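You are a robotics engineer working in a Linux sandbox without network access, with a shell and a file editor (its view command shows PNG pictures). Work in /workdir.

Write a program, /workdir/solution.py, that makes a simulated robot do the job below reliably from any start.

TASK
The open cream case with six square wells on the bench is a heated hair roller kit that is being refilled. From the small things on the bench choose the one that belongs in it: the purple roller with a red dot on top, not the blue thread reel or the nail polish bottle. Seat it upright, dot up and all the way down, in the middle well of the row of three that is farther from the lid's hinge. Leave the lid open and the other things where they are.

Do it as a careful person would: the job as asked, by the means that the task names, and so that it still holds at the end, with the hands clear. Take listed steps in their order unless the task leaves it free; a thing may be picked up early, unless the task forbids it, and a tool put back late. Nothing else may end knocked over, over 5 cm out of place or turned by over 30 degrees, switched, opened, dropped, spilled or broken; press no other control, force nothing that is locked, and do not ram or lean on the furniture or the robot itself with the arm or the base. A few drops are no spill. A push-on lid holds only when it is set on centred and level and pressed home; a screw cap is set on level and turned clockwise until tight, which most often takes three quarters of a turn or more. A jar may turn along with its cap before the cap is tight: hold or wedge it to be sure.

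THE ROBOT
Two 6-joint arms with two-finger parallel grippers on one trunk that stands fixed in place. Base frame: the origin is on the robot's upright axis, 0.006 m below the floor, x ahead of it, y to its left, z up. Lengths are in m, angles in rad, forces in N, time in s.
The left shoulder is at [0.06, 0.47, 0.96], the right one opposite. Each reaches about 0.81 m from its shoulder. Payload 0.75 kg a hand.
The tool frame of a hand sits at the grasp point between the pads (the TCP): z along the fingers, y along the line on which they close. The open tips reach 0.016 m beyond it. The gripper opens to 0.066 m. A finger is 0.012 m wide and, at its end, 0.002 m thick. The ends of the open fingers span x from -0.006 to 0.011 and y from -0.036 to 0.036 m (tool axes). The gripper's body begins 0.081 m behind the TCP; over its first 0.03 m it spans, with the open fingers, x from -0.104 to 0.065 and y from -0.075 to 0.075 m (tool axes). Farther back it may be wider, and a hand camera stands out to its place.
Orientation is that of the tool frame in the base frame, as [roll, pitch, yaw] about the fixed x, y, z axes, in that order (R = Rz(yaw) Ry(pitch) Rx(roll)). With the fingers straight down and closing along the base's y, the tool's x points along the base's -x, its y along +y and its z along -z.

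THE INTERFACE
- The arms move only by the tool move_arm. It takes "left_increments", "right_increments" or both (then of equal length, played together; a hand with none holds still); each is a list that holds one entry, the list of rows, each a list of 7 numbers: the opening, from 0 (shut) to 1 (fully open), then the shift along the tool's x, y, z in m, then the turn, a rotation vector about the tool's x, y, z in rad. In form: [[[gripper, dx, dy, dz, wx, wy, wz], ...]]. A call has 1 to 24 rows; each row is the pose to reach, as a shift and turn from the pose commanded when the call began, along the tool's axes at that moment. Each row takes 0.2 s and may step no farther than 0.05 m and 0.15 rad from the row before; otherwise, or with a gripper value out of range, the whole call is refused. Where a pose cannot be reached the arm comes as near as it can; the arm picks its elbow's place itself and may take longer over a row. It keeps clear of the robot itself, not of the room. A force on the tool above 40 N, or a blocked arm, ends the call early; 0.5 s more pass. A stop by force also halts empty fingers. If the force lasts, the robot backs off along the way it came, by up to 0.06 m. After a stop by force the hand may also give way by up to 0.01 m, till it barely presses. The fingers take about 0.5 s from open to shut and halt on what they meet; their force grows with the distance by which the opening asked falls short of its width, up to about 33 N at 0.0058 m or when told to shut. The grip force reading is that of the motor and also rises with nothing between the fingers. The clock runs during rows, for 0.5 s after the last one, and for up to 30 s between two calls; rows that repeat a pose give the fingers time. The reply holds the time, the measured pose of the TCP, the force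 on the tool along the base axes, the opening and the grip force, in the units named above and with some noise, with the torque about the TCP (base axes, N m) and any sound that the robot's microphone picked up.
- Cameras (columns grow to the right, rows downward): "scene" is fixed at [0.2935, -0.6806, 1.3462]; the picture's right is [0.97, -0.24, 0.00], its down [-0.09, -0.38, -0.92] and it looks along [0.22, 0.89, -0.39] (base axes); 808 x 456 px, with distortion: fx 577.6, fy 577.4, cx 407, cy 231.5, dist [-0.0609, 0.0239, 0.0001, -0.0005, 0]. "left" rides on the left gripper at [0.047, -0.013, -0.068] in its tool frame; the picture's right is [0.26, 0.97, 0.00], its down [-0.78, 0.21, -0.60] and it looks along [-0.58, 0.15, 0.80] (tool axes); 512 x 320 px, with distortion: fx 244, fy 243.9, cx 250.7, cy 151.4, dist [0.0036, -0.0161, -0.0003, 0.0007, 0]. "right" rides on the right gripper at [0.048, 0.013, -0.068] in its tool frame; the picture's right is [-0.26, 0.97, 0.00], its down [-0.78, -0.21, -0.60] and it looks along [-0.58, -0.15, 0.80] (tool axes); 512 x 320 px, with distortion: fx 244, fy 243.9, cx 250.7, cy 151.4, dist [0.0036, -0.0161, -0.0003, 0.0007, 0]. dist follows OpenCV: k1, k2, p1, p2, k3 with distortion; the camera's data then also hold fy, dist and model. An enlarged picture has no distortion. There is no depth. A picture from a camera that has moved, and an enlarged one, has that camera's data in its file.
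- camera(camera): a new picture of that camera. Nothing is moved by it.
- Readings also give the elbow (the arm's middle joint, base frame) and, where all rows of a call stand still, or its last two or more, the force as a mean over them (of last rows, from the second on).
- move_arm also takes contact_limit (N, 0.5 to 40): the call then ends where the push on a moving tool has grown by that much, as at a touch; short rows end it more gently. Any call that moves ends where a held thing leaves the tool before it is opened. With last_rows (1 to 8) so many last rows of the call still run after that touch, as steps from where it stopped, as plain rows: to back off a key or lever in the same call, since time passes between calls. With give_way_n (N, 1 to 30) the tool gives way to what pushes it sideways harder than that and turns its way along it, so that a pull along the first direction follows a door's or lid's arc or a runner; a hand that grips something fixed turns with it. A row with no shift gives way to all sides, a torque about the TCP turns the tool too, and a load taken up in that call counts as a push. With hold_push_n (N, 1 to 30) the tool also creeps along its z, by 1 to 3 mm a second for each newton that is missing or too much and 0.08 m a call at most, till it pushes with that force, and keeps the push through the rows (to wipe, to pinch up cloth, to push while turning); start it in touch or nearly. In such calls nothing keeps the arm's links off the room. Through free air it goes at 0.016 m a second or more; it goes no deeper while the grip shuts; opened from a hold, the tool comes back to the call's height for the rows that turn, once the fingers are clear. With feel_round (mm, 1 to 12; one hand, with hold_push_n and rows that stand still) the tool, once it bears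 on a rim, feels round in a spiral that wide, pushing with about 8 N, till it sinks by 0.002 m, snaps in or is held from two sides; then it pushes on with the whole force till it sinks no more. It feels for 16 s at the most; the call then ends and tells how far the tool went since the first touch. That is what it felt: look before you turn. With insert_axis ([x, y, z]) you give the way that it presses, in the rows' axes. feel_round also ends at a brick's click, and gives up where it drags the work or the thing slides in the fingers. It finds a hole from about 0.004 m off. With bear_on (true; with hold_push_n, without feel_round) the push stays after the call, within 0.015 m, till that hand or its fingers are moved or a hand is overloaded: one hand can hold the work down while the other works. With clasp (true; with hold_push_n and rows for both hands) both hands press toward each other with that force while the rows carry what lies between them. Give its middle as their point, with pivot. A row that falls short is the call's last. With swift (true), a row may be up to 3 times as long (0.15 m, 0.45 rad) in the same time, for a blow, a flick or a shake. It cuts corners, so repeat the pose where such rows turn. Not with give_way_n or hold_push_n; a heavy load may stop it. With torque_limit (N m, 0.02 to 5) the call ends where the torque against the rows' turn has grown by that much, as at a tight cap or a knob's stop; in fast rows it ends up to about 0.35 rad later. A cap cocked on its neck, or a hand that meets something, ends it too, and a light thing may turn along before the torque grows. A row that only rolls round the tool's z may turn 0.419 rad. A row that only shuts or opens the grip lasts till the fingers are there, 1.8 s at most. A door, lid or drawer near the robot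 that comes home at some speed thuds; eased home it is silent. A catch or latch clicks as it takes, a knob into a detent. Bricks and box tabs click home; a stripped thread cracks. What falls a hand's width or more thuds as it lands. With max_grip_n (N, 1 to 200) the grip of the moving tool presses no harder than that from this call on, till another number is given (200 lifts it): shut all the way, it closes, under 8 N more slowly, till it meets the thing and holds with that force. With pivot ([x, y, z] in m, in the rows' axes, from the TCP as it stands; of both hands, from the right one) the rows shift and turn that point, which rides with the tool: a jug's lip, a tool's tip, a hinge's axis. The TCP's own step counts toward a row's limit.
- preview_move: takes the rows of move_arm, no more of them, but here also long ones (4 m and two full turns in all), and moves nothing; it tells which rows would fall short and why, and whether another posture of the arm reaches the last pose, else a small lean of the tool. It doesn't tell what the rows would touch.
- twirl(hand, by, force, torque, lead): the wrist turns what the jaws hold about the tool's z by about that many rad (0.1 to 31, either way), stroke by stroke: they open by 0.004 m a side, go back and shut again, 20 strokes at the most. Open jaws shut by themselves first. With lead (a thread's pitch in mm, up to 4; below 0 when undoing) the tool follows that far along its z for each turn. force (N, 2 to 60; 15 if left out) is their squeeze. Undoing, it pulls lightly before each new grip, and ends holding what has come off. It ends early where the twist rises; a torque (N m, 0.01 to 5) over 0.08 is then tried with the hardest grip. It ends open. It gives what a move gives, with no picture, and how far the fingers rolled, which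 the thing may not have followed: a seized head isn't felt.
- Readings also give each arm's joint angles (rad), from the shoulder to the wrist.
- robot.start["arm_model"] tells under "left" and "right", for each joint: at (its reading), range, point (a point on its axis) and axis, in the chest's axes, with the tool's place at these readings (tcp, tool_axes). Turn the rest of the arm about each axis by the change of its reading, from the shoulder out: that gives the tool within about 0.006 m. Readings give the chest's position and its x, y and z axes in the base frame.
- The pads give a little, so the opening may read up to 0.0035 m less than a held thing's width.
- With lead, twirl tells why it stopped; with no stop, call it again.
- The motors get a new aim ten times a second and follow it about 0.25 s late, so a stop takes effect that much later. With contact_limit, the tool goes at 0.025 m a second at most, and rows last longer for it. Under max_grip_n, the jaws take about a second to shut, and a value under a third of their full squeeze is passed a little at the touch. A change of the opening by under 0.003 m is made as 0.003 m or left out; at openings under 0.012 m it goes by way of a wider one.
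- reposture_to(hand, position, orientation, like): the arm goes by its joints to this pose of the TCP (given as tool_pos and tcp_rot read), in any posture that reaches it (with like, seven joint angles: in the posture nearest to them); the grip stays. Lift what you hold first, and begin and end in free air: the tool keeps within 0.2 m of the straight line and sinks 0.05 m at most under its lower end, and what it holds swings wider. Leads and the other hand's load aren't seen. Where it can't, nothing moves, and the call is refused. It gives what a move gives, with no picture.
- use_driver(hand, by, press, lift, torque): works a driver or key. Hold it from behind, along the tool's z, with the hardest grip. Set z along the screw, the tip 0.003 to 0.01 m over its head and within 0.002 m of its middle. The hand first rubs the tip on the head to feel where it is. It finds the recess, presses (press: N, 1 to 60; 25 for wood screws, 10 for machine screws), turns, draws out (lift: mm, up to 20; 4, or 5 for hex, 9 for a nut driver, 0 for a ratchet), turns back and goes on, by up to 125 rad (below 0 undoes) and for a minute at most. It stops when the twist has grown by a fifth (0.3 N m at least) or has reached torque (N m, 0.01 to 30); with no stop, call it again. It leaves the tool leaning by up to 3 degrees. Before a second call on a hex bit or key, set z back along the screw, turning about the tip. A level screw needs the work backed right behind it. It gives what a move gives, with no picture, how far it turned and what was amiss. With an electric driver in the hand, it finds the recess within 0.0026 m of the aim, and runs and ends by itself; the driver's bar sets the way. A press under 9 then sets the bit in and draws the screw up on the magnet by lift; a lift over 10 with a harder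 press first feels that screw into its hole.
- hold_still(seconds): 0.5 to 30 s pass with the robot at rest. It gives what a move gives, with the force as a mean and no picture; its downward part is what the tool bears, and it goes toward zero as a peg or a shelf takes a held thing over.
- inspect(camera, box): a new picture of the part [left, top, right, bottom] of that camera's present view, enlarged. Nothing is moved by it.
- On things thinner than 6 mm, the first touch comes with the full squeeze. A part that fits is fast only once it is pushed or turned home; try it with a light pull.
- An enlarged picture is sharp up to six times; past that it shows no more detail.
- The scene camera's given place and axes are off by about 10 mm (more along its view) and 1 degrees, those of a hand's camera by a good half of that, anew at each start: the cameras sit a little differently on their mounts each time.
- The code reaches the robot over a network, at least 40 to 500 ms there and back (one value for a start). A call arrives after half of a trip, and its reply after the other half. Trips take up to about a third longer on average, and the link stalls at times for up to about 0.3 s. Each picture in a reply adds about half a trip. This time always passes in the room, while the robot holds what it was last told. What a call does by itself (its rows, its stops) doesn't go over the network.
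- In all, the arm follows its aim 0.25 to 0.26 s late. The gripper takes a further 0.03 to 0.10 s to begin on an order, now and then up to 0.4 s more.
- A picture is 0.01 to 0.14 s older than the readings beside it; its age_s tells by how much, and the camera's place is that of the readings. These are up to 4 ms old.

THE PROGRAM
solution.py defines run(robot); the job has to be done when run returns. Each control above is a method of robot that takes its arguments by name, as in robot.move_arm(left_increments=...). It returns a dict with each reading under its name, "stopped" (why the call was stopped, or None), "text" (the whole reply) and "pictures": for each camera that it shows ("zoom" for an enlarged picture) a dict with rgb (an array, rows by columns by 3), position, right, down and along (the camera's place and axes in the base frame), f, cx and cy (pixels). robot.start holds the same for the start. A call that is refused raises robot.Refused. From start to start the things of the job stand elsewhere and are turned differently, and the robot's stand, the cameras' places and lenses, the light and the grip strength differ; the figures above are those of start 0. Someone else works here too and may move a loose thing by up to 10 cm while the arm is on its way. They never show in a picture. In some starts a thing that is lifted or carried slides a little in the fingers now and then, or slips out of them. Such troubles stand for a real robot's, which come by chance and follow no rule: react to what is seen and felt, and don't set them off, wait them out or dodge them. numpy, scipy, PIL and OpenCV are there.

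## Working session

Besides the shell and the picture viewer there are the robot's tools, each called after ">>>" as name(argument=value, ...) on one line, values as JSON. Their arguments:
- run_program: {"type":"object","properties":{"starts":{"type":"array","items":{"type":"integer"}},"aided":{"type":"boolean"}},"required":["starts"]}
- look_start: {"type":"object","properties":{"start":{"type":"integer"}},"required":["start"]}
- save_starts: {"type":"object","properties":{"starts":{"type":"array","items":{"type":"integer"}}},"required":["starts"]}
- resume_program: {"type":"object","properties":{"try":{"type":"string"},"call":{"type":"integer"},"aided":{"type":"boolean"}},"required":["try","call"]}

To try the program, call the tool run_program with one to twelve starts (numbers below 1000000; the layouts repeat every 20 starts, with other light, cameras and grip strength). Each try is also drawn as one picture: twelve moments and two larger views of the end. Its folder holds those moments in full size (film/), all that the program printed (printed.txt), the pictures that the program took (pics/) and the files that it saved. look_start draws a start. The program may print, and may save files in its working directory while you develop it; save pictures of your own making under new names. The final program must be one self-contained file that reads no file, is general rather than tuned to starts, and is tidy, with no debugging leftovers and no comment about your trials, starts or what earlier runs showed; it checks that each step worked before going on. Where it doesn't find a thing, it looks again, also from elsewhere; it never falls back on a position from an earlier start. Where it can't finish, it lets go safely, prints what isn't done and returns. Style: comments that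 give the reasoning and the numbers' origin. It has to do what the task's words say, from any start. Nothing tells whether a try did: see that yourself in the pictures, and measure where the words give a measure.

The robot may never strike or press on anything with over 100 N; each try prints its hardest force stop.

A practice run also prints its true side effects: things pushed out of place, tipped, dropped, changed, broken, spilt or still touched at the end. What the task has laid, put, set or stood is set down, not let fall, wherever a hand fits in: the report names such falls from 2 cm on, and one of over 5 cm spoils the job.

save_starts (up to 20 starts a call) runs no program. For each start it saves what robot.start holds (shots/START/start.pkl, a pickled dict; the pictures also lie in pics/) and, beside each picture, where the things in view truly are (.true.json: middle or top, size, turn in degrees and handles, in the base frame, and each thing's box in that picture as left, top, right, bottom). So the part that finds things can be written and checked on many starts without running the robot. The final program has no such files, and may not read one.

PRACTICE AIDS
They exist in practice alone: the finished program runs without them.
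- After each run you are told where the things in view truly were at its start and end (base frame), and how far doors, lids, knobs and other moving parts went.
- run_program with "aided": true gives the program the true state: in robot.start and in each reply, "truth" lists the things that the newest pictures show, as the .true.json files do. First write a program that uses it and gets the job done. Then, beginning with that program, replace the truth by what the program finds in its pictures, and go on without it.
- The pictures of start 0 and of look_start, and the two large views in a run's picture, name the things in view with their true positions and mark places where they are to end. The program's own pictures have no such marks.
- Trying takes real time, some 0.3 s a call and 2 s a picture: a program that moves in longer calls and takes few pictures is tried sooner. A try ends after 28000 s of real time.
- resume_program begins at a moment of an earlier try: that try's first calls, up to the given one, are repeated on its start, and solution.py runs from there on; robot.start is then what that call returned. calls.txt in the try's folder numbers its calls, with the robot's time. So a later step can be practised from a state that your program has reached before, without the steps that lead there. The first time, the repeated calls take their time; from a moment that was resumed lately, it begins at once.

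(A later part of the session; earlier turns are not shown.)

View /workdir/dev/a.png

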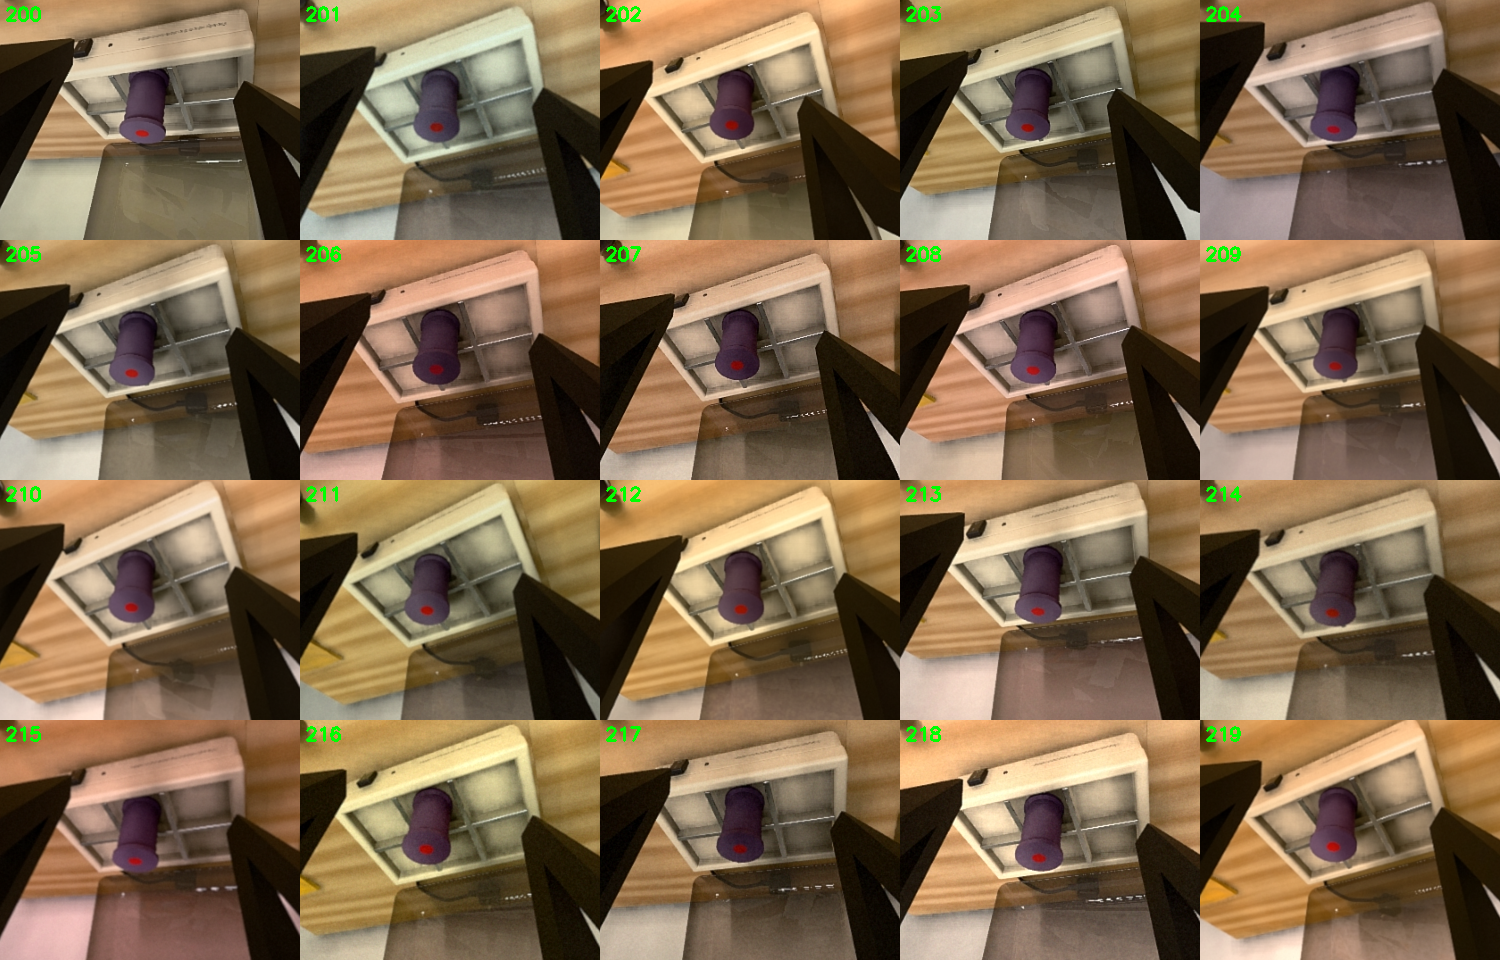

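View /workdir/runs/027_start218/film.png

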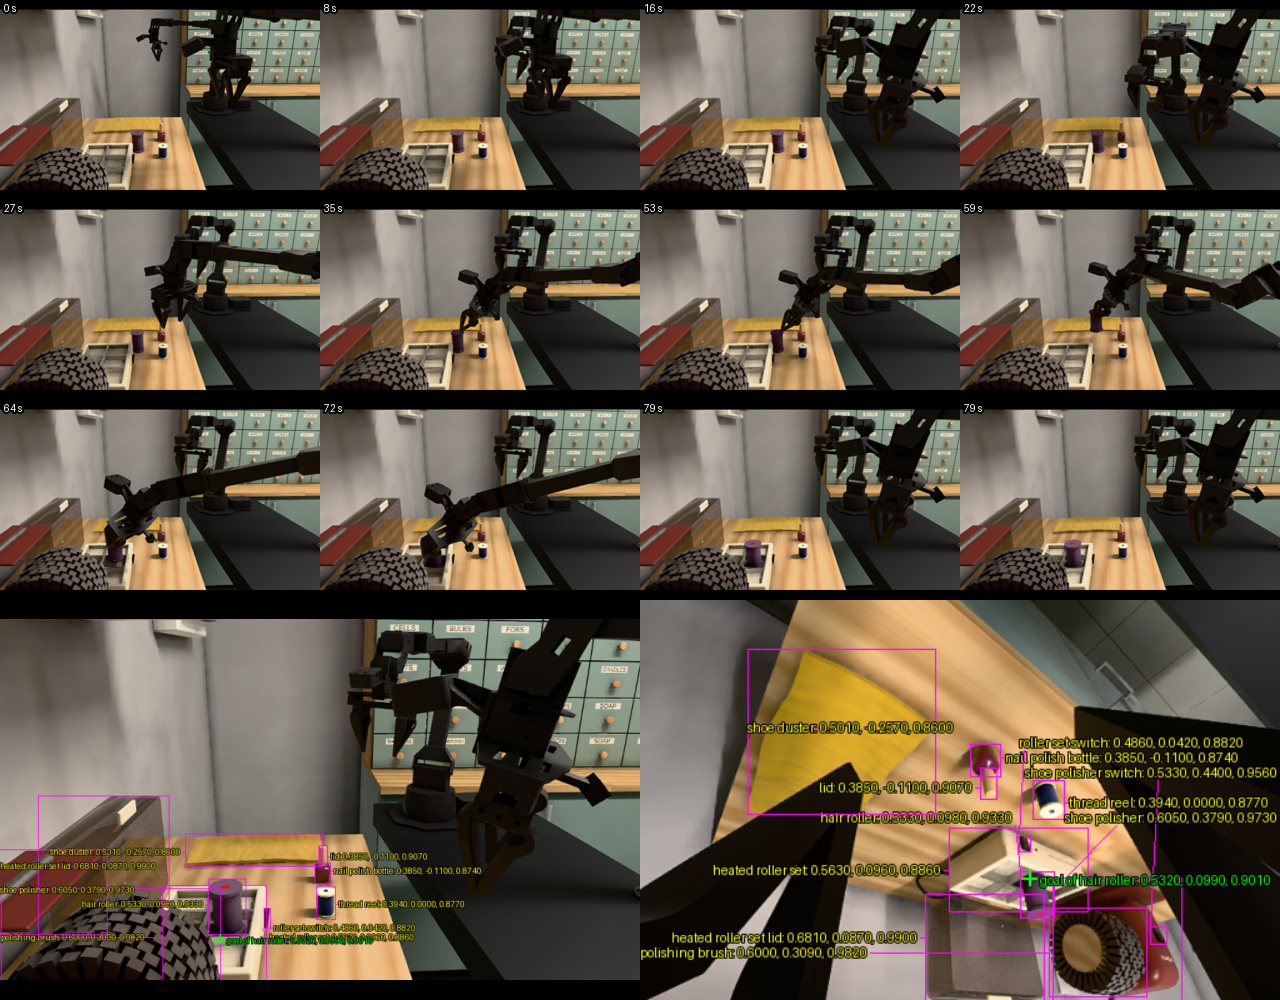

